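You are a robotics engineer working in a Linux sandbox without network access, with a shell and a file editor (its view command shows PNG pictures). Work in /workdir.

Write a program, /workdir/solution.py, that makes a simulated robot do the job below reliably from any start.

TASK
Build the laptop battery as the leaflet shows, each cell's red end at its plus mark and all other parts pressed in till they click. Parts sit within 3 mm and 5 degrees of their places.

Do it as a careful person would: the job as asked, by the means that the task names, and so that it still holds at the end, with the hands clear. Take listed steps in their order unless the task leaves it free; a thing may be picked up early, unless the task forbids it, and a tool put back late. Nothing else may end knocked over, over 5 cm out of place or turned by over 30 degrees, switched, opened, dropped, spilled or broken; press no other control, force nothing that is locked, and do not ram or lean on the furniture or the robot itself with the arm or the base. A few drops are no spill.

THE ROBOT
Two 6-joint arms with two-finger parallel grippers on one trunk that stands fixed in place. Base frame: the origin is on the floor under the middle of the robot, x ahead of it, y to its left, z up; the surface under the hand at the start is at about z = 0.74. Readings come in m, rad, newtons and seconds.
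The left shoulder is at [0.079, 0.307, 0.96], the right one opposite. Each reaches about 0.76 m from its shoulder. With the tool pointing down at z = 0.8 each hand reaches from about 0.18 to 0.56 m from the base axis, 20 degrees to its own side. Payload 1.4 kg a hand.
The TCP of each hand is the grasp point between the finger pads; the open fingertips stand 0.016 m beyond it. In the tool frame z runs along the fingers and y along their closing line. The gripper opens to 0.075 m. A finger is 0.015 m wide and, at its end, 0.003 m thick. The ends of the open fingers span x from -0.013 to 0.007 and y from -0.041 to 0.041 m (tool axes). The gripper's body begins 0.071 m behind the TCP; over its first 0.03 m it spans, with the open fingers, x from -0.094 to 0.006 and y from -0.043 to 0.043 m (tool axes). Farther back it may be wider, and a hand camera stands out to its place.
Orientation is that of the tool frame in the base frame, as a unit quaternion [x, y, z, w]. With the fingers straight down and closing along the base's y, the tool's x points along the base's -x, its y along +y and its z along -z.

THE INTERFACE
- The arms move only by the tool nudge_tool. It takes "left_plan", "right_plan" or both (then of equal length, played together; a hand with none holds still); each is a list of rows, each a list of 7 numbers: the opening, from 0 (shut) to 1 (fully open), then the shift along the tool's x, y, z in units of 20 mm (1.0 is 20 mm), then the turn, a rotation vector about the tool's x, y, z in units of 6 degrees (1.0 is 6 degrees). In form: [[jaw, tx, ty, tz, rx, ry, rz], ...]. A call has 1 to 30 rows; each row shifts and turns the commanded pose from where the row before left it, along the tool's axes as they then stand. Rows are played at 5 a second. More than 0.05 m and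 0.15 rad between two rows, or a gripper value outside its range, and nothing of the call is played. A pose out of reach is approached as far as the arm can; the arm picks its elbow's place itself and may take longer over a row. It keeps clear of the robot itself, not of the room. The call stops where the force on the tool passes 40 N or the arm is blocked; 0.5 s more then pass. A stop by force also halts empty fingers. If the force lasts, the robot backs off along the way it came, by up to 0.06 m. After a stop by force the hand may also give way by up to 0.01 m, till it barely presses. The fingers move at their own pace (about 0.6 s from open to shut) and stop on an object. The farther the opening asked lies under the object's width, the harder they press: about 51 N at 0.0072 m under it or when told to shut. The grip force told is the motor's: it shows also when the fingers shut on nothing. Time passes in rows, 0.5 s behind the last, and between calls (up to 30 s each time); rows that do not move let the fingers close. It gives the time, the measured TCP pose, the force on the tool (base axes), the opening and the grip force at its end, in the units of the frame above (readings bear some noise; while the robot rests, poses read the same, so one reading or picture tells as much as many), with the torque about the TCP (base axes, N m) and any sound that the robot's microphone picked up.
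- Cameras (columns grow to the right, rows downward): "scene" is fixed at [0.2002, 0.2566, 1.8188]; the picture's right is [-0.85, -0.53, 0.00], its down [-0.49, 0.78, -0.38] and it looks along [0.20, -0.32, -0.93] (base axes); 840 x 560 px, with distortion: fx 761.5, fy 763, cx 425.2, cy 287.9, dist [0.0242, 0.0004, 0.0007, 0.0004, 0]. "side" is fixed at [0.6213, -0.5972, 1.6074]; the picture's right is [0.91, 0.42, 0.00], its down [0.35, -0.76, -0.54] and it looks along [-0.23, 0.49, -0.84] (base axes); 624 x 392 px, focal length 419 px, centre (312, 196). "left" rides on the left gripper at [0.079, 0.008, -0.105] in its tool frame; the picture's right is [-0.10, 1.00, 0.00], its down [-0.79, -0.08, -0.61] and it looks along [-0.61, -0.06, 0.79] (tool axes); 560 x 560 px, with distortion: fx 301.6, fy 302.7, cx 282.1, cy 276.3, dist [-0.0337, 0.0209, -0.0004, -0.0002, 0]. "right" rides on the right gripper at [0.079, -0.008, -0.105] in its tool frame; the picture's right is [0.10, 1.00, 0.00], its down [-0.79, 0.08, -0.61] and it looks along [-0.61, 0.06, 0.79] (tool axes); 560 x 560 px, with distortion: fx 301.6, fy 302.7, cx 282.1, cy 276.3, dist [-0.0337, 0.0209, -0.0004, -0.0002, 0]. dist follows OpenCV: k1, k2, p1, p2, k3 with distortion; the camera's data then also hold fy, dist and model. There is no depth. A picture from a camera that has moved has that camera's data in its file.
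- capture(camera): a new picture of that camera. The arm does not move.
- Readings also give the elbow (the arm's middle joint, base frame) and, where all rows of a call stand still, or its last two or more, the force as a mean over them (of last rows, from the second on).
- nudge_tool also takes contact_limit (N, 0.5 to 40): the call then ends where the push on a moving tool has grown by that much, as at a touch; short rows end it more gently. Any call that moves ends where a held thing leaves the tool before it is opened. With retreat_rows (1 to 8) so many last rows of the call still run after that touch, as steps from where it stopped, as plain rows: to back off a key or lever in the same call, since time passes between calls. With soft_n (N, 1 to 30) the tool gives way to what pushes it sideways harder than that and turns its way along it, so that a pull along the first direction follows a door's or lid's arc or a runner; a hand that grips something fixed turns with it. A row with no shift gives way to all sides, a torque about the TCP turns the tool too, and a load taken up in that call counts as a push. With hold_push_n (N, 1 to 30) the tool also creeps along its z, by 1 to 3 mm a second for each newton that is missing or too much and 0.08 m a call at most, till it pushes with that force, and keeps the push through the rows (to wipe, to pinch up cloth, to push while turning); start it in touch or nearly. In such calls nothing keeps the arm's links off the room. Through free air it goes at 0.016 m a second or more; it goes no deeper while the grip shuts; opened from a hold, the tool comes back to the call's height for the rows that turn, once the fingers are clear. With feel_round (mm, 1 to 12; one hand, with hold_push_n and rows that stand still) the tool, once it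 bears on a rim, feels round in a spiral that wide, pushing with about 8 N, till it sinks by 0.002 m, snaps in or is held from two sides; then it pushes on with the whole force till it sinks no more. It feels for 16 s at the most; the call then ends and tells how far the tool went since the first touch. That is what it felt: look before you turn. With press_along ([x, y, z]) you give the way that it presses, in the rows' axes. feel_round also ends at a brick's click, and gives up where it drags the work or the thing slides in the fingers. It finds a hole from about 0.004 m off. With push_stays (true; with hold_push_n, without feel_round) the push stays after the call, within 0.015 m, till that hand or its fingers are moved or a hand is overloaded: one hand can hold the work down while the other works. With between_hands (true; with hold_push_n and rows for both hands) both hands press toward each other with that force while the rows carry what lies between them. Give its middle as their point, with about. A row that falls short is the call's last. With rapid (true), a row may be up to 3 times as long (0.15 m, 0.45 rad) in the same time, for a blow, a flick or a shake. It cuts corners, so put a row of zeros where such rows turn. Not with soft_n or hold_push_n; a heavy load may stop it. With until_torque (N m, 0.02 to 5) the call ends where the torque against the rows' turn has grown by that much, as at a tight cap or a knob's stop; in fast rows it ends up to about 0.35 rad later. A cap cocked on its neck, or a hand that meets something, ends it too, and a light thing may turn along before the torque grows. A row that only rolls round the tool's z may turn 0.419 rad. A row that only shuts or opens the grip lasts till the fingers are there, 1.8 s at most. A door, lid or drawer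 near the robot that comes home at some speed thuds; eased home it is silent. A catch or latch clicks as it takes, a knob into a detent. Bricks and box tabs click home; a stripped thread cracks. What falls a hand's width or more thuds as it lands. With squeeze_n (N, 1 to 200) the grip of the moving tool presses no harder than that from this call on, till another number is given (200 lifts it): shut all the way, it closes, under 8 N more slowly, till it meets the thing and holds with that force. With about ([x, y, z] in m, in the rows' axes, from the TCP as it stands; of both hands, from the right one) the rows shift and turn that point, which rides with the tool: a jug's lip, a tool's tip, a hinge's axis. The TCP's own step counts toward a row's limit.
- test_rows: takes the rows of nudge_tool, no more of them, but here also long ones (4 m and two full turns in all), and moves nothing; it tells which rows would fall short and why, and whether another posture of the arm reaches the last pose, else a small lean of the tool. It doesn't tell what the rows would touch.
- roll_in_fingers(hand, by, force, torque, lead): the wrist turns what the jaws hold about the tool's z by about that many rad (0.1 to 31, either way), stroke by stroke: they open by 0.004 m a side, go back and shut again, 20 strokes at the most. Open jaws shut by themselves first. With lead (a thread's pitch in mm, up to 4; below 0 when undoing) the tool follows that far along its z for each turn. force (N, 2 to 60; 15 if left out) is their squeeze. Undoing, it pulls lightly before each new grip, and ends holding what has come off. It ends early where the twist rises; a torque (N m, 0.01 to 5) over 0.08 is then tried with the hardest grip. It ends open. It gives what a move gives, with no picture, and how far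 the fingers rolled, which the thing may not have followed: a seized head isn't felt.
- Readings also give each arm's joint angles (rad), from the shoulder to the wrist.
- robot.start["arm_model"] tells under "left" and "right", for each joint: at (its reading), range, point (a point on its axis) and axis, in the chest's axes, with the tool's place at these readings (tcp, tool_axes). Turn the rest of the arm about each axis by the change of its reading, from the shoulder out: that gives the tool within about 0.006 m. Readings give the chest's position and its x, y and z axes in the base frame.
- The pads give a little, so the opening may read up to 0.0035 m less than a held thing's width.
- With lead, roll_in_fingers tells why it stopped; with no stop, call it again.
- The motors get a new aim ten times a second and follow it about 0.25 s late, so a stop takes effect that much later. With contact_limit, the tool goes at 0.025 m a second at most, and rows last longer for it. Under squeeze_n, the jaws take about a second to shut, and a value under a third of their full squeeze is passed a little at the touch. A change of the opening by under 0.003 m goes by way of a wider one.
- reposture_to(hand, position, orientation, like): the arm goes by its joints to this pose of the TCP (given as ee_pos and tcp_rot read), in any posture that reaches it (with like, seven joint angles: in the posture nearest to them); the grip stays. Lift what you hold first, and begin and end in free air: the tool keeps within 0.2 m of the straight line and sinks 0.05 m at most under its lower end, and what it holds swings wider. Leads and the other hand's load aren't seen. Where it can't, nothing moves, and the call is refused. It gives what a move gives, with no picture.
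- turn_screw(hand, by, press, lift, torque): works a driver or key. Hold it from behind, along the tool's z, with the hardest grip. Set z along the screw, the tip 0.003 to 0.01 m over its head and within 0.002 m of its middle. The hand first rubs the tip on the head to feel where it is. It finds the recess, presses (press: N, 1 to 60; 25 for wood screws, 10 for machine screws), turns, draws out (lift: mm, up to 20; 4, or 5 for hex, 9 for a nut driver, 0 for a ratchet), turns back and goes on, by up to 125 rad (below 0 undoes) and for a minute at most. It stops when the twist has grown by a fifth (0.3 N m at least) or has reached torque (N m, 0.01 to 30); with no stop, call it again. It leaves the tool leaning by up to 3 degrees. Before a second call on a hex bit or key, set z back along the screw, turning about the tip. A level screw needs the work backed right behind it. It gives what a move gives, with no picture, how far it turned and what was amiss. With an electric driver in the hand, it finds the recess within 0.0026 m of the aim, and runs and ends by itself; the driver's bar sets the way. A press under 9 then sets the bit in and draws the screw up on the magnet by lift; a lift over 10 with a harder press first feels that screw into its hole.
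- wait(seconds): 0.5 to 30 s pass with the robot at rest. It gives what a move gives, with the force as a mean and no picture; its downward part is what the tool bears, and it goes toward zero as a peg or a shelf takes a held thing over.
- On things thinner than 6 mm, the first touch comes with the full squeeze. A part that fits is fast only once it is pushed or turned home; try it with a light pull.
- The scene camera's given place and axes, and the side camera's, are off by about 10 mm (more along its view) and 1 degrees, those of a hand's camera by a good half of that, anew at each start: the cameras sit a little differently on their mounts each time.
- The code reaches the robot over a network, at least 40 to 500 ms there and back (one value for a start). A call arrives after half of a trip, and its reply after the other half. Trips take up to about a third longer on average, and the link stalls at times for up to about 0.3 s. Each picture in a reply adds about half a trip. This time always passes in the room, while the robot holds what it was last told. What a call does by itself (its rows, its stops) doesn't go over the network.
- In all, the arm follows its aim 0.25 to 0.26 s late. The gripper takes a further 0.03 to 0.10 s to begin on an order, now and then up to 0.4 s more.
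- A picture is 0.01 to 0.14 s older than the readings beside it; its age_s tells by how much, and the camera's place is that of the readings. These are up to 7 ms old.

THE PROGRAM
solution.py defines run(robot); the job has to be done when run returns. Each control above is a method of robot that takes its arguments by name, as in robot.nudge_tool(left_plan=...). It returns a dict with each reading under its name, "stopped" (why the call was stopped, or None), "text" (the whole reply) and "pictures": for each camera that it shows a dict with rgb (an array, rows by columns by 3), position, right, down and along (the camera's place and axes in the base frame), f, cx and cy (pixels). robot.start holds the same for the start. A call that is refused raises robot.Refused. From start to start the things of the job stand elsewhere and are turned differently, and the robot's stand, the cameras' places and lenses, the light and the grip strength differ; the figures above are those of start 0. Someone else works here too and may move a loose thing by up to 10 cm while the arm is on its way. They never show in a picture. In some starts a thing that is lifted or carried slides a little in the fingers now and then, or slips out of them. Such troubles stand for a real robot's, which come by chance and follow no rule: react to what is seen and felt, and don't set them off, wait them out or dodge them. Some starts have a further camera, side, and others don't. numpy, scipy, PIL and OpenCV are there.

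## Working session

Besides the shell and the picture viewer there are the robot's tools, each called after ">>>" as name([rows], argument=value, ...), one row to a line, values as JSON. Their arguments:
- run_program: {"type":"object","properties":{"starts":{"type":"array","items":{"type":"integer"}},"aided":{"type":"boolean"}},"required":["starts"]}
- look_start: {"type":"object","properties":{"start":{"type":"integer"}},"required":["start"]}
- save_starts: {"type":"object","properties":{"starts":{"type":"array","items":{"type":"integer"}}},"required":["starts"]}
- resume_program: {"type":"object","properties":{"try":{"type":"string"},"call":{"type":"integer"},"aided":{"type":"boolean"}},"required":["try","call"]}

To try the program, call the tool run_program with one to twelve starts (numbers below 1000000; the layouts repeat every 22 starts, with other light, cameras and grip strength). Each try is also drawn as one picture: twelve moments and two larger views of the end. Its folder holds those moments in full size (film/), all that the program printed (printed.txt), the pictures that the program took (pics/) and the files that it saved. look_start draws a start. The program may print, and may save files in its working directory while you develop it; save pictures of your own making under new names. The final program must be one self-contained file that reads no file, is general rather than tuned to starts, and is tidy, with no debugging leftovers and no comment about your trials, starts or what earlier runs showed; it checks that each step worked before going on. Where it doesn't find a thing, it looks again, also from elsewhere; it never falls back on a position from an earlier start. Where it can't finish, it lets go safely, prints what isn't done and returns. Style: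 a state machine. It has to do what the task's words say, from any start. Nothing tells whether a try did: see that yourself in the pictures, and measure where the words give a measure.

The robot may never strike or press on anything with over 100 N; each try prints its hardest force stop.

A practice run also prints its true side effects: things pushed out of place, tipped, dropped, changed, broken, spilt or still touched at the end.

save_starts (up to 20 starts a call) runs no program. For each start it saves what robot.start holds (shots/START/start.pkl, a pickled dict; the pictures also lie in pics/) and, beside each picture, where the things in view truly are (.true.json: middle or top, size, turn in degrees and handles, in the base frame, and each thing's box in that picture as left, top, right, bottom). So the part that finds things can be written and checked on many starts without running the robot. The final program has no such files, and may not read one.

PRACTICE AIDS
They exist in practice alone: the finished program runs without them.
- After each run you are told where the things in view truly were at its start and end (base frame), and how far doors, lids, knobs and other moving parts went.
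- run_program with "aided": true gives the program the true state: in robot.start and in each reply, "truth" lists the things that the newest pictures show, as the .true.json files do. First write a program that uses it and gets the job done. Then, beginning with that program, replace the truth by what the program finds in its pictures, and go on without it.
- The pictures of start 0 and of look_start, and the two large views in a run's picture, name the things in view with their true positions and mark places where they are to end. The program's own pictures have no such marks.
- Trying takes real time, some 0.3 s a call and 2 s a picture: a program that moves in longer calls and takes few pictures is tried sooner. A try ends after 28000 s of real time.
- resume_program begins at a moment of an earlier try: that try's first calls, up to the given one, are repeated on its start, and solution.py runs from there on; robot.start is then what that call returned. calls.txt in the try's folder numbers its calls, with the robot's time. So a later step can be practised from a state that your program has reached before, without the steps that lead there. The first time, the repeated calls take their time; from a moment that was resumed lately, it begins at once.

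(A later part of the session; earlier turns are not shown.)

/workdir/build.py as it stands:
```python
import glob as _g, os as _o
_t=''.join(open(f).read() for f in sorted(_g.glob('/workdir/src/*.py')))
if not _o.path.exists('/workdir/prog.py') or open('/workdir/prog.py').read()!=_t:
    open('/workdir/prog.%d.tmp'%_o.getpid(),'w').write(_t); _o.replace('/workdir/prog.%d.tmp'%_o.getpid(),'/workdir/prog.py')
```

```bash
cd /workdir && cat wrap.py; cat dev.py; cat src/g_cal.py | sed -n 60,150p
```

```text
exec(open('/workdir/dev.py').read())
import os,traceback
STOP=eval(open('/workdir/opts.txt').read())
class Stop(Exception): pass
class P(pickle.Pickler):
    def persistent_id(s,o):
        if isinstance(o,Rec): return 'robot'
        if isinstance(o,Kind): return ('k',ALLK.index(o))
        if isinstance(o,Seat): return ('s',LEAFLET.index(o))
class U(pickle.Unpickler):
    def persistent_load(s,i): return s.robot if i=='robot' else ALLK[i[1]] if i[0]=='k' else LEAFLET[i[1]]
def loadjob(path,robot=None):
    import gzip
    u=U(gzip.open(path,'rb')); u.robot=robot; job=u.load()
    if not hasattr(job,'ear'):
        job.ear=Ear(); job.ear.snaps=sum(x.kind is not CELL for x in job.fitted); job.pops=0; job.table.clutter=job.table.mat&False
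        for a in job.arms: a.ear=job.ear; a.kin.straight=a.kin.low[2]-0.12; a.kin.low[2]+=0.07
        for p in job.loose:
            if p.kind is TAB: p.pose=p.pose@pose(rot_z(np.pi/2))
    for p in job.loose: p.doubtful=getattr(p,'doubtful',False)
    if job.pick and not hasattr(job.pick,'rest'): job.pick.rest=np.eye(3)
    if job.pick and not hasattr(job.pick,'axis'): job.pick.axis=int(abs(job.pick.part.kind.size-job.pick.width).argmin())
    if STOP.get('table'):
        job.table,loose=pickle.load(open(STOP['table'],'rb')); job.loose=[Part(ALLK[k],T) for k,T in loose if ALLK[k] in [x.kind for x in job.seats]]
    return job
def run(robot):
    import gzip
    robot=Rec(robot); log=open('log.txt','w'); t0=time.time(); S=type('S',(),{})(); S.view=None; S.heard=0; os.makedirs('o',exist_ok=True); os.makedirs('j',exist_ok=True)
    state='survey'
    if STOP.get('resume'):
        run_,n=STOP['resume']; f=sorted(glob.glob('/workdir/runs/%s*/j/%04d_*.pkl'%(run_,n)))[0]; job=loadjob(f,robot); state=f.split('/')[-1][5:-4]; robot.n=n
    else: job=Job(robot)
    def fmt(w):
        if isinstance(w,np.ndarray): return '['+' '.join('%.*f'%(1 if abs(w).max()>1.2 else 3,x) for x in w.ravel())+']'
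        return '%.3g'%w if isinstance(w,(float,np.floating)) else str(w)
    def say(*words,view=None,shown=None,goal=None,job=None,pick=0,views=None,trouble=None,J=job):
        if isinstance(trouble,ValueError): traceback.print_exc(file=log); print('VALUEERROR')
        words=list(words); A=J.arm
        if view is not None:
            S.view=view
            if J.table is None: return
            words.append('pic%d'%robot.n)
            if STOP.get('truth') and J.seats:
                k=J.seats[0].kind; c=A.pose[:2,3]
                words+=[(t['centre'],t['yaw'],t['tilt']) for t in robot.last.get('truth',[]) if k.name.split()[-1] in t['name'] and np.linalg.norm(np.array(t['centre'][:2])-c)<0.05]
        if shown is not None:
            im=overlay(S.view,shown+J.bodies(J.pick and J.pick.part),2); cv2.imwrite('o/%04d.jpg'%robot.n,im[100:900,160:960,::-1],[1,85])
        if goal is not None and J.hold is not None: words+=[mmdeg(inv(goal)@J.held_pose()),'F',A.force]
        if job is not None:
            words+=['call',robot.n,'real%.0f cpu%.0f'%(time.time()-t0,time.process_time()),len(J.fitted),J.seats[0].kind.name if J.seats else '']
            if words[1] in ('choose','carry','set_down','search','check','press','insert','grip'):
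                with gzip.open('j/%04d_%s.pkl'%(robot.n,words[1]),'wb',1) as f: P(f).dump(J)
            if len(J.fitted)>=STOP.get('n',99) or time.time()-t0>STOP.get('time',1e9): raise Stop
        if pick:
            T=pick.part.pose@pick.grip; z=T[:3,2]; words+=[pick.arm.hand,pick.cost,'direct' if pick.direct else 'STAGED',pick.part.pose[:3,3],'yaw %.0f'%np.degrees(yaw_of(pick.part.pose)),'tilt %.0f'%np.degrees(np.arccos(min(1,-z[2]))),'toolyaw %.0f'%(np.degrees(np.arctan2(T[1,1],T[0,1]))-90),'open %.1f w %.1f'%(pick.opening*1e3,pick.width*1e3),'along %.0f'%(apply(pick.grip,[.001,0,.013])[0]*1e3)]
        if views is not None:
            vs=[]
            for v in views:
                import copy; v=copy.copy(v); v.tone=v.tone.astype(np.float16); vs.append(v)
            if STOP.get('views'): pickle.dump(dict(views=vs,jig=J.jig.pose),open('survey.pkl','wb'))
        if robot.sounds: words+=['HEARD']+robot.sounds; robot.sounds=[]
        print(*map(fmt,words),file=log,flush=True)
    prog.say=say
    todo=list(STOP.get('drop',[])); real=Job.carry
    def carry(self):
        name=self.seats[0].kind.name[:4]
        if name not in todo: return real(self)
        todo.remove(name); A=self.arm
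        if STOP.get('over'): self.travel(shifted(self.tray.pose@self.seats[0].pose@self.hold,UP*0.03))
        else: A.line(shifted(A.pose,-0.015*UP)@pose(rot([0.6,0,0])))
        A.set_opening(0.045); self.rise(0.03); A.set_opening(0); raise Jolt('SABOTAGE')
    Job.carry=carry
    try: job.run(getattr(job,state))
    except Stop: print('dev stop')
    except Exception: traceback.print_exc(file=log); print(traceback.format_exc()[-300:])
    print('fitted',len(job.fitted),'calls',robot.n,'real %.0f'%(time.time()-t0))
import sys; sys.path.insert(0,'/workdir'); exec(open('/workdir/build.py').read())
import prog; from prog import *
import pickle
np.set_printoptions(precision=4,suppress=True,linewidth=160)
DOWN=np.diag([-1.,1,-1])
def tool(p,yaw=0,pitch=0,lean=0):
    return pose(pointing(yaw,pitch,lean),p)
NOM={'left':pose(rot([-0.4973,-0.548,1.6005]),[0.079,0.008,-0.1053]),'right':pose(rot([-0.5338,-0.4834,1.4137]),[0.079,-0.008,-0.1053])}
def overlay(v,bodies,scale=3,col=(255,255,0),gamma=0.6):
    im=cv2.resize((255*np.clip((v.tone**2-4)/255.,0,1)**gamma).astype(np.uint8),None,fx=scale,fy=scale,interpolation=cv2.INTER_CUBIC)
    for sh,T in bodies:
        X=apply(T,sh.edges(apply(inv(T),v.T[:3,3]))[0]); C=apply(inv(v.T),X); uv=v.pixels(C); k=np.nonzero(v.clear(uv)&(C[:,2]>0.02))[0]
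        if len(k)==0: continue
        k=k[cast(v,bodies,C[k]/C[k,2:])[0]>C[k,2]-0.4*MM]
        for u in uv[k]: im[int((u[1]+.5)*scale),int((u[0]+.5)*scale)]=col
    return im
def sheet(ims,cols,name='v/a.png'):
    ims=list(ims)
    while len(ims)%cols: ims.append(ims[0]*0)
    cv2.imwrite('/workdir/'+name,np.vstack([np.hstack(ims[i:i+cols]) for i in range(0,len(ims),cols)])[...,::-1])
def shapefit(par,build,views,Ts,reaches,spread=None,fixed=(),others=None):
    from scipy.spatial import cKDTree
    keys=[k for k in par if k not in fixed]; x=np.array([par[k] for k in keys],float)
    for it,rng in enumerate(reaches):
        mk=lambda x:build({**par,**dict(zip(keys,x))})
        sh=Shape(mk(x)); b0=np.array([s[1:] for s in mk(x)],float).reshape(-1,3,2); dX=[]
        for j in range(len(x)):
            b=(np.sort(np.array([s[1:] for s in mk(x+np.eye(len(x))[j]*0.01)],float).reshape(-1,3,2),2)-np.sort(b0,2))/0.01*MM
            dX.append(b[sh.solid,:,0]+sh.share*(b[...,1]-b[...,0])[sh.solid])
        dX=np.array(dX); tree=cKDTree(sh.points); Js=[];Ss=[];Ms=[];shs=[]
        for n,v in enumerate(views):
            ot=others[n] if others else []
            if spread is not None and it>0:
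                M,s_,_=fit_motion(v,[(sh,Ts[n])],ot,Ts[n],spread,[2,2]); Ts[n]=M@Ts[n]; shs.append(s_)
            f=edge_matches(v,[(sh,Ts[n])],ot,rng,it>1,most=3000)
            if f is None: continue
            X,nr,shift,merit=f; k=tree.query(apply(inv(Ts[n]),X))[1]; uv=v.project(X)
            G=np.stack([((v.project(X+e*1e-5)-uv)*nr).sum(1)/1e-5 for e in Ts[n][:3,:3].T],1)
            Js.append(np.einsum('pkc,kc->kp',dX[:,k],G)); Ss.append(shift); Ms.append(merit)
        J=np.vstack(Js); S=np.vstack(Ss); Mt=np.vstack(Ms); d=np.zeros(len(x))
        for width in np.geomspace(rng/1.5,0.6,10):
            w=Mt*np.exp(-0.5*((S-(J@d)[:,None])/width)**2); w/=w.sum(1,keepdims=True)+0.15
            H=(J*w.sum(1)[:,None]).T@J+np.eye(len(x))*2; d=np.linalg.solve(H,J.T@(w*S).sum(1))
        x+=d; it==len(reaches)-1 and print(len(J),round(w.sum(1).mean(),3),np.round(shs,2))
    out={**par,**{k:round(float(a),2) for k,a in zip(keys,x)}}; print(out); return out
class Rec:
    "records all replies for offline replay"
    def __init__(s,robot): s._r=robot; s.start=robot.start; s.Refused=robot.Refused; s.f=open('rec.pkl','wb'); s.n=0; s.sounds=[]; s.last=robot.start; s._put('start',{},robot.start)
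    def _put(s,name,kw,r):
        r=dict(r)
        if r.get('pictures'): r['pictures']={k:{**p,'rgb':cv2.imencode('.jpg',np.ascontiguousarray(p['rgb']),[1,95])[1]} for k,p in r['pictures'].items()}
        pickle.dump((name,kw,r),s.f); s.f.flush()
    def __getattr__(s,name):
        def call(**kw):
            r=getattr(s._r,name)(**kw); s.n+=1; s._put(name,kw,r); s.last=r; s.sounds+=[r['heard']] if r.get('heard') else []; return r
        return call
def records(run):
    import glob
    f=open(glob.glob('/workdir/runs/%s*/rec.pkl'%run)[0],'rb')
    while True:
        try: name,kw,r=pickle.load(f)
        except (EOFError,pickle.UnpicklingError): return
        if r.get('pictures'): r['pictures']={k:{**p,'rgb':cv2.imdecode(p['rgb'],1)} for k,p in r['pictures'].items()}
        yield name,kw,r
def mmdeg(T): return (untwist(T)*[1000,1000,1000,57.3,57.3,57.3]).round(2)
def survey(s):
    import glob
    d=pickle.load(open(sorted(glob.glob('/workdir/runs/*_start%d/survey.pkl'%s))[-1],'rb'))
    for v in d['views']:
        if v.tone is None: v.tone=np.sqrt(v.rgb.astype(np.float32)+4); del v.rgb
        v.plain=None; v.tone=v.tone.astype(np.float32); v.median=cv2.medianBlur(cv2.resize(np.uint8(np.minimum(v.tone*14,255)),None,fx=.25,fy=.25,interpolation=cv2.INTER_AREA),19)/np.float32(14)
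    return d
def u8(v): return np.clip(v.tone**2-4,0,255).astype(np.uint8)
import json,glob
def things(s):
    out={}
    for f in glob.glob('/workdir/shots/%d/pics/*.true.json'%(s%22)):
        t=json.load(open(f)); t=t if isinstance(t,list) else [v for v in t.values() if isinstance(v,list)][0]
        for x in t: out[(x['name'],tuple(x['centre']))]=x
    return list(out.values())
ALLK=[PLATE,BOARD,CONNECTOR,GAUGE,SENSOR,CELL,LID,TAB,PAD]
def kind_of(t): return [k for k in ALLK if k.name.split()[-1] in t['name']][0]
def tpose(t): return pose(rot_z(np.radians(t['yaw']+(90 if t['size'][1]>t['size'][0] else 0))),t['centre'])
def crop(v,k,T,size=110,text=''):
    uv=v.project(apply(T,k.shape.corners)); c=uv.mean(0); r=max((uv.max(0)-uv.min(0)).max()*0.5+10,25); sc=size/2/r
    im=cv2.warpAffine(u8(v),np.array([[sc,0,size/2-sc*c[0]],[0,sc,size/2-sc*c[1]]]),(size,size),flags=cv2.INTER_CUBIC)
    for u in ((uv-c)*sc+size/2).astype(int): cv2.circle(im,tuple(map(int,u)),1,(255,0,255),-1)
    for th,col in ((3,(0,0,0)),(1,(255,255,0))): cv2.putText(im,text,(2,11),0,0.36,col,th)
    return im
class Replay:
    "plays a recorded run back to the program"
    class Refused(Exception): pass
    def __init__(s,run): s.it=records(run); s.start=next(s.it)[2]; s.n=0
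    def __getattr__(s,name):
        def call(**kw):
            n,k,r=next(s.it); s.n+=1; assert n==name,(s.n,n,name); return r
        return call


class Mark:
    """A thing that lies flat, in the filter: its shift and turn on its support."""

    def __init__(self, estimate):
        self.estimate, self.span, self.start = estimate, estimate.add(np.zeros(3)), np.eye(4)

    @property
    def pose(self):
        x, y, turn = self.estimate.x[self.span]
        return pose(rot_z(turn) @ self.start[:3, :3], self.start[:3, 3] + (x, y, 0))

    def put(self, T, shift, turn):
        self.start = T.copy()
        self.estimate.fade(self.span, 0.0, (shift, shift, turn))

    def loosen(self, shift, turn):
        self.estimate.fade(self.span, 1.0, (shift, shift, turn))


class Calibration:
    """Where the tool truly is at given joint readings.

    The rows of its values: the arm's stand, the tool's seat, and for each joint an offset, the sag under weight,
    the backlash, a scale error, and a remainder that holds only near the present posture."""

    PRIOR = np.array([[3, 3, 3, 4, 4, 5], [1.5, 1.5, 1.5, 8, 8, 8], [15, 25, 25, 35, 35, 35],
                      [0.1, 2, 3, 15, 20, 1], [2, 2, 2, 2, 2, 2], [8, 8, 8, 8, 8, 8], [1, 1, 1.2, 2, 2, 2]]) * 1e-3
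    MASSES = ((1, 1.2), (2, 1.0), (3, 0.45), (5, 0.9))
    NOISE = doubt(0.25, 0.25, 0.25, 0.1, 0.1, 0.1)

    def __init__(self, kinematics, estimate):
        self.kin = k = kinematics
        self.estimate, self.span = estimate, estimate.add(self.PRIOR.ravel())
        self.x[4] = -0.001
        self.centres = [(k.points[1] + k.points[2]) / 2, (k.points[2] + k.points[3]) / 2, k.points[4],
                        apply(k.tool, (-0.04, 0, -0.11))]
        self.usual_load = self.load(k.at)
        self.last = k.at

    @property
    def x(self):
        return self.estimate.x[self.span].reshape(7, 6)

    def load(self, q):
        """The torque of the arm's weight on each joint."""
        frames = np.array(self.kin.frames(q))
        axes = np.einsum("jab,jb->ja", frames[:, :3, :3], self.kin.axes)
        points = np.einsum("jab,jb->ja", frames[:, :3, :3], self.kin.points) + frames[:, :3, 3]
        torque = np.zeros(6)
        for (link, mass), centre in zip(self.MASSES, self.centres):
            lever = apply(frames[link], centre) - points
            torque[:link + 1] += 9.81 * mass * (lever[:, 0] * axes[:, 1] - lever[:, 1] * axes[:, 0])[:link + 1]
        return torque

    def nearness(self, q):
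        return math.exp(-np.linalg.norm(q - self.last) / 0.6)

    def factors(self, q, side):
        return np.array([np.ones(6), self.load(q) - self.usual_load, side, q - self.kin.at, np.full(6, self.nearness(q))])

    def true_pose(self, q, side):
        x = self.x
        return twist(x[0]) @ self.kin.forward(q + (x[2:] * self.factors(q, side)).sum(0)) @ twist(x[1])

    def as_read(self, T):
        """True poses, less the faults of the arm's stand and the tool's seat."""
        return inv(twist(self.x[0])) @ T @ inv(twist(self.x[1]))

    def readings(self, T, side):
        """The joint readings at which the tool truly is at T."""
        true = self.kin.inverse(self.as_read(T))
        q = true - self.x[2]
        for _ in range(2):
            q = true - (self.x[2:] * self.factors(q, side)).sum(0)
        return q

    def slope(self, q, side):
        """How the tool's pose (in its own axes) changes with each fault."""
        factors = self.factors(q, side)
        true = q + (self.x[2:] * factors).sum(0)
        T = self.kin.forward(true)
        J = np.kron(np.eye(2), T[:3, :3].T) @ self.kin.jacobian(true)
        return np.hstack([carry(inv(T)), np.eye(6)] + [J * f for f in factors])

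    def arrive(self, q):
        """Let the local remainder fade with the way travelled."""
        keep = self.nearness(q)
        self.estimate.fade(slice(self.span.stop - 6, self.span.stop), keep, math.sqrt(1 - keep ** 2) * self.PRIOR[6])
        self.last = q
```

```bash
cd /workdir && export OMP_NUM_THREADS=1; cat ev.py | head -40; ls runs | tail -30; grep -n "HEARD.*pop\|again\|STATE mend" runs/040_start20/log.txt | cut -c1-170 | head -70; head -5 runs/040_start20/calls.txt; ls runs/040_start20
```

```text
"ev.py runprefix...: irregular events per part"
import sys,glob,re
for pre in sys.argv[1:]:
  for d in sorted(glob.glob('/workdir/runs/%s*/'%pre)):
    out=[]; cur=None; n=None; call=0
    try: L=open(d+'log.txt').read().split('\n')
    except: continue
    for l in L:
        m=re.match(r'STATE (\w+) call (\d+) real\d+ cpu\d+ (\d+) ?(.*?)( HEARD.*)?$',l)
        if m:
            call=int(m[2])
            if m[3]!=n: n=m[3]; cur=[n+':'+(m[4].split() or [''])[-1][:5]+'@%d'%call]; out.append(cur); seen={}
            s=m[1]; seen[s]=seen.get(s,0)+1
            if s in('search','set_down','mend','take_back','recover','abandon','examine'): cur.append(s[:5].upper()+'@%d'%call)
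            elif s=='insert' and seen[s]>1: cur.append('ins')
            elif s=='approach' and prev=='choose' and prev2=='approach': cur.append('moved')
            prev2=globals().get('prev'); prev=s
        elif cur is not None:
            w=l.split()
            if not w: continue
            if w[0]=='pick' and 'STAGED' in l: cur.append('stg%.0f'%float(w[2]))
            elif w[0]=='pick' and len(w)>2 and float(w[2])>40: cur.append('cost%.0f'%float(w[2]))
            elif w[0]=='astray': cur.append('astray%.0f'%float(w[1]))
            elif w[0]=='rub': cur.append('r')
            elif w[0]=='again': cur.append('a')
            elif w[0]=='tapped' and cur[0].split(':')[1].startswith('cell'): cur.append('t')
            elif w[0]=='pinched': cur.append('p')
            elif w[0]=='gripped' and float(w[1])<0.002: cur.append('EMPTY')
            elif w[0]=='JOLT': cur.append(l.strip()[5:60])
            elif w[0]=='hold':
                x=float(l.split('[')[1].split()[0])
                if abs(x)>1.6 or float(w[1])<0.3: cur.append('h%.1f/%.1f'%(x,float(w[1])))
            elif w[0]=='Traceback': cur.append('TRACEBACK')
        if cur is not None and 'pop' in l: cur.append('POP')
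    print(d.split('/')[-2],'|',' | '.join(re.sub(r'(r )+r',lambda m:'r%d'%m[0].count('r'),' '.join(c)) for c in out if len(c)>1 and c[1:]!=['p'])[:1500])
030_start3
031_start3
032_start3
033_start0
033_start1
033_start2
033_start4
033_start5
033_start6
034_start6
035_start10
035_start11
035_start12
035_start13
035_start14
035_start7
035_start8
035_start9
036_start0
037_start7
038_start7
039_start13
040_start14
040_start15
040_start16
040_start17
040_start18
040_start19
040_start20
040_start21
438:  JOLT Jolt('stopped in row 12 (left hand): the held thing left the tool; the commanded pose is now the measured one') HEARD pop, pop
494:STATE mend call 595 real1097 cpu208 10 cell
495:  again contact plate -106
500:  again contact plate -35.5
505:  again connector block -5.95
510:  again charge gauge -51.6
515:  again contact plate -106
519:  tapped HEARD pop
520:  again contact plate -35.5
525:  again connector block -5.95
530:  again charge gauge -51.6
535:  again heat sensor -89.4
540:  again protection board 63.7
545:  again contact plate 35.5
549:  again contact plate 106
572:  settled [0.1 -0.2 19.7 -0.1 -0.0 0.0] F [0.9 0.1 -1.8] HEARD pop
580:STATE mend call 744 real1252 cpu220 11 cell
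581:  again contact plate -35.5
586:  again contact plate 35.5
1 4.9 s nudge_tool
2 8.0 s nudge_tool
3 8.2 s capture
4 11.8 s nudge_tool
5 11.9 s capture
calls.txt
film
film.png
j
log.txt
o
pics
printed.txt
rec.pkl
solution.py
survey.pkl
```

```bash
cd /workdir && export OMP_NUM_THREADS=1; sed -n 425,640p runs/040_start20/log.txt | cut -c1-150 | grep -v "look\|found" | head -170
```

```text
  pick left 0 direct [0.340 0.285 0.752] yaw -90 tilt 0 toolyaw -90 open 30.0 w 18.0 along 0
STATE approach call 538 real877 cpu137 10 cell
  locate 0.549 [-0.0 -0.0 -3.4 -0.0 0.3 0.1]
  share 0.865
STATE grip call 540 real881 cpu137 10 cell
  locate 0.785 [1.3 0.0 -2.5 -0.0 0.0 0.4]
  share 0.911
  gripped 0.0167 [1.009 -0.008 -0.050 0.048 -0.230 0.074]
  hold 0.56 [0.302 0.156 -0.003 -0.003 -0.001 0.363] [157, 157]
STATE carry call 549 real890 cpu138 10 cell
  JOLT Jolt('stopped in row 12 (left hand): the held thing left the tool; the commanded pose is now the measured one') HEARD pop, pop
STATE recover call 552 real893 cpu138 10 cell
STATE search call 552 real893 cpu138 10 cell
STATE choose call 595 real1097 cpu208 10 cell
STATE mend call 595 real1097 cpu208 10 cell
  again contact plate -106
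  tap 6 [1.103 0.250 -0.682]
  tap 11 [0.9 0.5 -1.3]
  tapped
  again contact plate -35.5
  tap 6 [1.8 1.1 -0.9]
  tap 11 [1.6 0.9 -1.9]
  tapped
  again connector block -5.95
  tap 6 [-1.9 -0.5 -0.7]
  tap 11 [-2.1 -0.8 -2.5]
  tapped
  again charge gauge -51.6
  tap 6 [-1.3 -0.4 -1.3]
  tap 11 [-1.6 -0.4 -2.2]
  tapped
  again contact plate -106
  tap 9 [-0.258 0.631 -1.186]
  tap 16 [0.0 0.5 -1.8]
  tapped HEARD pop
  again contact plate -35.5
  tap 9 [0.1 0.1 -1.6]
  tap 16 [0.0 0.0 -2.1]
  tapped
  again connector block -5.95
  tap 9 [-1.0 -2.1 -1.2]
  tap 16 [-2.5 -0.8 -3.5]
  tapped
  again charge gauge -51.6
  tap 9 [-1.0 -0.1 -2.1]
  tap 16 [-1.1 -0.1 -2.3]
  tapped
  again heat sensor -89.4
  tap 9 [-2.0 -0.7 -1.3]
  tap 16 [-2.6 -0.9 -3.3]
  tapped
  again protection board 63.7
  tap 9 [-1.3 -0.0 -2.0]
  tap 16 [-1.8 -0.8 -3.3]
  tapped
  again contact plate 35.5
  tap 9 [-1.9 0.7 -2.2] HEARD snap
  tapped
  again contact plate 106
  tap 9 [0.2 0.1 -2.5] HEARD snap
  tapped
STATE choose call 718 real1220 cpu216 10 cell
  pick left 3.62e-07 direct [0.510 0.286 0.752] yaw -90 tilt 0 toolyaw -90 open 30.0 w 18.0 along 0
STATE approach call 718 real1221 cpu217 10 cell
  locate 0.506 [-0.3 -2.0 -2.1 0.0 0.2 -0.0]
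  share 0.916
STATE grip call 722 real1228 cpu217 10 cell
  locate 0.502 [1.4 0.1 -2.6 -0.0 -0.0 -0.1]
  share 0.848
  gripped 0.0167 [-0.204 -0.078 0.880 0.144 -0.013 0.214]
  hold 0.541 [-0.131 0.063 -0.002 -0.002 0.003 0.160] [103, 103]
STATE carry call 730 real1236 cpu218 10 cell
  hold 0.378 [-1.012 -0.198 -0.002 0.000 0.016 -0.050] [109, 103]
STATE insert call 734 real1242 cpu219 10 cell
  hold 0.392 [-0.189 -0.015 -0.002 0.001 0.021 -0.184] [108, 105]
  settled [0.1 -0.2 19.7 -0.1 -0.0 0.0] F [0.9 0.1 -1.8] HEARD pop
STATE release call 740 real1248 cpu219 10 cell
  opened
STATE check call 743 real1251 cpu219 10 cell
  inspect 0.606 [-1.0 -0.8 -3.0 -0.0 -0.4 0.2]
STATE tick_off call 744 real1252 cpu220 10 cell
STATE choose call 744 real1252 cpu220 11 cell
STATE mend call 744 real1252 cpu220 11 cell
  again contact plate -35.5
  tap 6 [0.517 -0.015 -0.631]
  tap 11 [0.164 0.341 -1.062]
  tapped
  again contact plate 35.5
  tap 6 [0.355 0.013 -0.113] HEARD snap
  tapped
STATE choose call 762 real1273 cpu221 11 cell
  pick left 1.76 direct [0.233 0.302 0.749] yaw -14 tilt 0 toolyaw -14 open 30.0 w 18.0 along 0
STATE approach call 762 real1273 cpu222 11 cell
  locate 0.472 [0.8 1.6 -0.5 -0.0 -0.1 -0.1]
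  share 0.742
STATE grip call 765 real1277 cpu223 11 cell
  locate 0.483 [0.6 -0.9 -1.7 -0.0 -0.2 -0.3]
  share 0.786
  gripped 0.0167 [1.8 -1.0 0.9 0.2 0.4 0.0]
  hold 0.357 [0.093 0.193 -0.001 -0.002 0.000 0.145] [85, 84]
STATE carry call 772 real1285 cpu223 11 cell
  hold 0.538 [0.122 0.342 -0.002 -0.002 0.006 0.608] [85, 92]
STATE insert call 776 real1293 cpu224 11 cell
  hold 0.419 [-0.041 0.154 -0.000 -0.000 0.003 -0.048] [64, 98]
  settled [-0.1 -0.5 19.7 0.1 -0.1 0.3] F [0.000 0.000 0.600]
STATE release call 781 real1299 cpu224 11 cell
  opened
STATE check call 784 real1302 cpu224 11 cell
  inspect 0.542 [-1.0 0.4 -1.7 0.0 1.6 -0.2]
STATE tick_off call 785 real1303 cpu225 11 cell
STATE choose call 785 real1303 cpu225 12 cell
  pick left 7.11 direct [0.328 0.342 0.749] yaw -180 tilt 0 toolyaw 0 open 30.0 w 18.0 along 0
STATE approach call 785 real1303 cpu226 12 cell
  locate 0.73 [-2.1 -0.0 -2.9 -0.0 -1.9 -0.3]
  share 0.856
STATE grip call 787 real1307 cpu226 12 cell
  locate 0.512 [-1.2 -0.1 -1.7 -0.0 -1.6 -0.4]
  share 0.775
  gripped 0.0167 [0.998 -0.201 0.782 0.008 0.043 -0.154]
  hold 0.661 [0.191 -0.002 0.001 -0.003 -0.004 0.014] [235, 235]
STATE carry call 797 real1315 cpu227 12 cell
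  hold 0.69 [-0.150 -0.117 -0.000 0.000 0.002 0.087] [184, 184]
STATE insert call 801 real1321 cpu228 12 cell
  hold 0.624 [0.018 0.010 -0.001 0.001 0.004 -0.010] [177, 177]
  settled [-0.1 -0.2 20.3 0.1 0.1 -0.1] F [-0.300 -0.800 0.000]
STATE release call 806 real1326 cpu228 12 cell
  opened
STATE check call 809 real1329 cpu228 12 cell
  inspect 0.281 [-2.7 -0.6 -0.9 0.0 0.1 0.1]
```

```bash
cd /workdir && export OMP_NUM_THREADS=1; python ev.py 033 035 040 | grep -o "0[0-9][0-9]_start[0-9]*\|[0-9]*:[a-z]*@[0-9]*[^|]*held thing[^|]*" | cut -c1-220; grep -c "held thing left" runs/0[34]*/log.txt | grep -v ":0"
```

```text
033_start0
033_start1
9:cell@374 h3.3/0.4 SET_D@385 Jolt('stopped in row 6 (right hand): the held thing lef RECOV@406 SEARC@406 
033_start2
13:cell@555 cost70 Jolt('stopped in row 2 (left hand): the held thing left RECOV@569 stg78 SET_D@584 h0.7/0.2 
033_start4
033_start5
033_start6
035_start10
12:cell@616 Jolt('stopped in row 6 (left hand): the held thing left RECOV@630 SEARC@630 h-1.8/0.7 SET_D@649 Jolt('stopped in row 6 (left hand): the held thing left RECOV@668 SEARC@668 
035_start11
035_start12
035_start13
13:cell@751 cost61 h-1.8/0.6 SET_D@764 Jolt('stopped in row 3 (left hand): the held thing left RECOV@766 SEARC@766 MEND@806 a t a t a t a t a t a t a t a t a t a t a t a t SEARC@927 SEARC@971 SEARC@1015 ABAND@1059
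035_start14
035_start7
035_start8
3:plate@185 stg64 SET_D@198 astray50 astray50 Jolt('the arm does not get to its goal') RECOV@204 SET_D@205 astray25 astray25 astray25 Jolt('the arm does not get to its goal') RECOV@211 SET_D@212 astray24 astray24 astray2
8:cell@422 h2.0/0.9 SET_D@434 Jolt('stopped in row 6 (right hand): the held thing lef RECOV@455 SEARC@455 POP t 
035_start9
040_start14
040_start15
040_start16
040_start17
10:cell@459 Jolt('stopped in row 6 (left hand): the held thing left RECOV@470 SEARC@470 Jolt('the fingers do not get round the part') RECOV@516 Jolt('the fingers do not get round the part') RECOV@528 h2.2/0.4 SET_D@541 
040_start18
13:cell@561 Jolt('stopped in row 2 (left hand): the held thing left RECOV@572 SEARC@578 stg56 h0.4/0.2 SET_D@596 
040_start19
040_start20
10:cell@538 Jolt('stopped in row 12 (left hand): the held thing lef POP RECOV@552 SEARC@552 MEND@595 a t a t a t a t a t POP a t a t a t a t a t a t a t POP 
040_start21
runs/033_start1/log.txt:1
runs/033_start2/log.txt:1
runs/035_start10/log.txt:2
runs/035_start13/log.txt:1
runs/035_start8/log.txt:2
runs/040_start17/log.txt:1
runs/040_start18/log.txt:1
runs/040_start19/log.txt:1
runs/040_start20/log.txt:1
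```

```bash
cd /workdir && cat t35.py; sed -n 95,195p src/a_base.py; sed -n 1,58p src/g_cal.py; cat ed.py
```

```text
"t35.py runs: insertion trouble against elbow bend"
import sys,glob,pickle,re,numpy as np
rows=[]
for pre in sys.argv[1:]:
  for d in sorted(glob.glob('runs/%s*/'%pre)):
    f=open(d+'rec.pkl','rb'); R=[]
    while True:
        try: name,kw,r=pickle.load(f); R.append((list(kw)[0][:-5] if name=='nudge_tool' else None,r))
        except Exception: break
    L=open(d+'log.txt').read().split('STATE ')
    for a,b in zip(L,L[1:]):
        m=re.match(r'insert call (\d+) \S+ \S+ (\d+)',a)
        if not m or 'lowered' not in a or int(m[2])>7: continue
        n=int(m[1]); hand,r=R[n+3]
        if not hand: continue
        q=r[hand+'_joint angles']; low=[float(x) for x in re.search(r'lowered \[(.*?)\]',a)[1].split()]; st=[float(x) for x in re.search(r'settled \[(.*?)\]',a)[1].split()]
        jump=np.nan
        if b.startswith('release'):
            k=int(b.split()[2]); jump=np.linalg.norm(np.subtract(R[k+1][1][hand+'_ee_pos'],R[k][1][hand+'_ee_pos']))*1e3
        rows.append((q[3],int(m[2]),a.count('rub'),np.hypot(*low[:2]),np.hypot(*st[:2]),jump,not b.startswith('release')))
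a=np.array(rows)
for lo,hi in ((0,0.9),(0.9,1.1),(1.1,1.3),(1.3,1.5),(1.5,1.8),(1.8,3)):
    b=a[(a[:,0]>=lo)&(a[:,0]<hi)]; print(lo,hi,'n',len(b),'rubbed %.2f mean rubs %.1f low %.2f settled %.2f jump %.1f max %.1f fail %.2f'%((b[:,2]>0).mean(),b[:,2].mean(),b[:,3].mean(),b[:,4].mean(),np.nanmean(b[:,5]),np.nanmax(b[:,5]),b[:,6].mean()))
for k in range(8):
    b=a[a[:,1]==k]; print(k,len(b),'elbow %.2f rubs %.1f fail %.2f'%(b[:,0].mean(),b[:,2].mean(),b[:,6].mean()),end=' | ')


def gap(A, B):
    """Distance and angle between two poses."""
    return np.linalg.norm(A[:3, 3] - B[:3, 3]), np.linalg.norm(rotvec(A[:3, :3].T @ B[:3, :3]))


def blend(A, B, s):
    turn = rotvec(A[:3, :3].T @ B[:3, :3])
    return pose(A[:3, :3] @ rot(s * turn), A[:3, 3] + s * (B[:3, 3] - A[:3, 3]))


class Kinematics:
    """Forward and inverse kinematics of one arm, from robot.start["arm_model"]."""

    JOINTS = [0, 1, 3, 4, 5, 6]

    def __init__(self, model, chest):
        pick = self.JOINTS
        self.at = np.array(model["at"])[pick]
        self.low, self.high = np.array(model["range"])[pick].T
        self.points = apply(chest, np.array(model["point"])[pick])
        self.axes = unit(np.array(model["axis"])[pick] @ chest[:3, :3].T)
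        u, _, vt = np.linalg.svd(np.array(model["tool_axes"]).T)
        self.tool = chest @ pose(u @ vt, model["tcp"])
        P, A = self.points, self.axes
        along = np.linalg.lstsq(np.c_[A[4], -A[5]], P[5] - P[4], rcond=None)[0]
        wrist = P[5] + along[1] * A[5]
        self.wrist_in_tool = apply(inv(self.tool), wrist)
        self.base = P[0]
        out = unit(np.cross(A[1], UP))
        self.azimuth = math.atan2(out[1], out[0])
        flat = [complex((p - P[0]) @ out, p[2]) for p in (P[1], P[2], P[3], wrist)]
        self.shoulder = flat[0]
        self.links = np.diff(flat)
        self.straight = self.at[2] - np.angle(self.links[0] / self.links[1])
        self.low[2] = self.straight + 0.19
        self.lean = math.asin(self.tool[:3, 2] @ A[1])
        self.heading = complex(self.tool[:3, 2] @ out, self.tool[2, 2])
        self.heading /= abs(self.heading)
        self.lean_sign = np.sign(np.cross(A[4], self.tool[:3, 2]) @ A[1])
        self.roll_sign = np.sign(A[5] @ self.tool[:3, 2])
        self.roll = math.atan2(A[1] @ self.tool[:3, 0], A[1] @ self.tool[:3, 1])

    def frames(self, q):
        """The motion of each link away from the model's posture."""
        T, out = np.eye(4), []
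        for p, a, d in zip(self.points, self.axes, q - self.at):
            R = rot(a * d)
            T = T @ pose(R, p - R @ p)
            out.append(T)
        return out

    def forward(self, q):
        return self.frames(q)[-1] @ self.tool

    def jacobian(self, q):
        frames = self.frames(q)
        tip = (frames[-1] @ self.tool)[:3, 3]
        axes = np.array([F[:3, :3] @ a for F, a in zip(frames, self.axes)])
        points = np.array([apply(F, p) for F, p in zip(frames, self.points)])
        return np.c_[np.cross(axes, tip - points), axes].T

    def room(self, q):
        """How far (rad) joint angles are from the nearest limit."""
        return np.minimum(q - self.low, self.high - q).min(-1)

    def solve(self, T):
        """Joint angles for a stack of poses; the elbow is straight for those that are too far."""
        R = T[..., :3, :3]
        w = R @ self.wrist_in_tool + T[..., :3, 3]
        d = w - self.base
        azimuth = np.arctan2(d[..., 1], d[..., 0])
        out = np.stack([np.cos(azimuth), np.sin(azimuth), 0 * azimuth], -1)
        side = np.stack([-np.sin(azimuth), np.cos(azimuth), 0 * azimuth], -1)
        z = R[..., 2]
        heading = (z * out).sum(-1) + 1j * z[..., 2]
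        turn = heading / np.maximum(abs(heading), 1e-9) / self.heading
        reach = np.hypot(d[..., 0], d[..., 1]) + 1j * w[..., 2] - turn * self.links[2] - self.shoulder
        a, b = abs(self.links[:2])
        cosine = (abs(reach) ** 2 - a * a - b * b) / (2 * a * b)
        bend = np.arccos(np.clip(cosine, -1, 1))
        upper = np.angle(reach) + np.arctan2(b * np.sin(bend), a + b * np.cos(bend))
        first = wrap(np.angle(self.links[0]) - upper)
        second = wrap(np.angle(self.links[1]) - upper + bend)
        lean = np.arcsin(np.clip((z * side).sum(-1), -1, 1))
        roll = np.arctan2((side * R[..., 0]).sum(-1), (side * R[..., 1]).sum(-1))
        q = self.at + np.stack([self.axes[0, 2] * (azimuth - self.azimuth), first, second - first,
                                wrap(-np.angle(turn) - second), self.lean_sign * (lean - self.lean),
                                self.roll_sign * (roll - self.roll)], -1)
        q[..., 5] = wrap(q[..., 5])
        return q

    def inverse(self, T):
        """Joint angles for one pose, polished on the full model."""
        q = self.solve(T)
        if self.room(q) > 0:
            now = self.forward(q)
            miss = np.r_[T[:3, 3] - now[:3, 3], rotvec(T[:3, :3] @ now[:3, :3].T)]
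            q = q + np.linalg.solve(self.jacobian(q), miss)
        return q


# ---------------------------------------------------------------- what the readings do not tell

class Estimate:
    """One Kalman filter for all that the hand cameras measure: both arms' faults and where things lie."""

    def __init__(self):
        self.x, self.P = np.zeros(0), np.zeros((0, 0))

    def add(self, deviations):
        old = len(self.x)
        self.x = np.r_[self.x, np.zeros(len(deviations))]
        self.P = np.pad(self.P, (0, len(deviations))) + np.diag(np.r_[np.zeros(old), deviations] ** 2)
        return slice(old, len(self.x))

    def share(self, spans, covariance):
        """Let several groups of values be off by one and the same amount."""
        for a in spans:
            for b in spans:
                self.P[a.start:a.start + 6, b.start:b.start + 6] += covariance

    def fade(self, span, keep, deviations):
        """Keep that share of some values, and let them vary by the deviations anew."""
        self.x[span] *= keep
        self.P[span] *= keep
        self.P[:, span] *= keep
        self.P[span, span] += np.diag(np.asarray(deviations) ** 2)

    def expect(self, arm, mark, noise):
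        """How the mark's pose in the tool's frame changes with the values, and its covariance."""
        arm.calibration.arrive(arm.q)
        H = np.zeros((6, len(self.x)))
        H[:, arm.calibration.span] = -arm.calibration.slope(arm.q, arm.side)
        H[:, mark.span] = carry(inv(arm.pose) @ pose(None, mark.pose[:3, 3]))[:, [0, 1, 5]]
        return H, H @ self.P @ H.T + Calibration.NOISE + noise

    def take(self, arm, mark, seen, information, noise=0):
        """Take in that the mark is seen at this pose in the tool's frame."""
        start = self.x.copy()
        for _ in range(3):
            H, S = self.expect(arm, mark, noise)
            miss = untwist(seen @ inv(mark.pose) @ arm.pose) + H @ (self.x - start)
            self.x = start + self.P @ H.T @ np.linalg.solve(S, miss)
        self.P = self.P - self.P @ H.T @ information @ np.linalg.solve(np.eye(6) + S @ information, H @ self.P)
        self.P = (self.P + self.P.T) / 2

    def observe(self, arm, view, mark, shapes, others, noise, least):
        """Fit shapes (posed in the mark's frame) to a hand's picture; take the result in if enough edges match."""
        tool, body, S = arm.pose, mark.pose, self.expect(arm, mark, noise)[1]
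        view.T = tool @ arm.mount
        to_body = carry(inv(body) @ tool)
        pixels = view.focal[0] * math.sqrt(np.trace((to_body @ S @ to_body.T)[:2, :2])) / gap(view.T, body)[0]
        reaches = [r for r in (24, 12, 6) if r < 6 * pixels + 3] + [3, 2]
        M, share, information = fit_motion(view, [(s, body @ T) for s, T in shapes], others, tool, S, reaches)
        if share >= least:
            self.take(arm, mark, inv(tool) @ M @ body, information, noise)
            view.T = arm.pose @ arm.mount
class F:
    def __init__(s,name): s.p='/workdir/src/%s.py'%name; s.s=open(s.p).read()
    def rep(s,a,b):
        assert s.s.count(a)==1,(a,s.s.count(a)); s.s=s.s.replace(a,b); open(s.p,'w').write(s.s); return s
    def between(s,a,b,new):
        assert s.s.count(a)==1,(a,s.s.count(a)); i=s.s.index(a); j=s.s.index(b,i) if b else len(s.s); s.s=s.s[:i]+new+s.s[j:]; open(s.p,'w').write(s.s); return s
```

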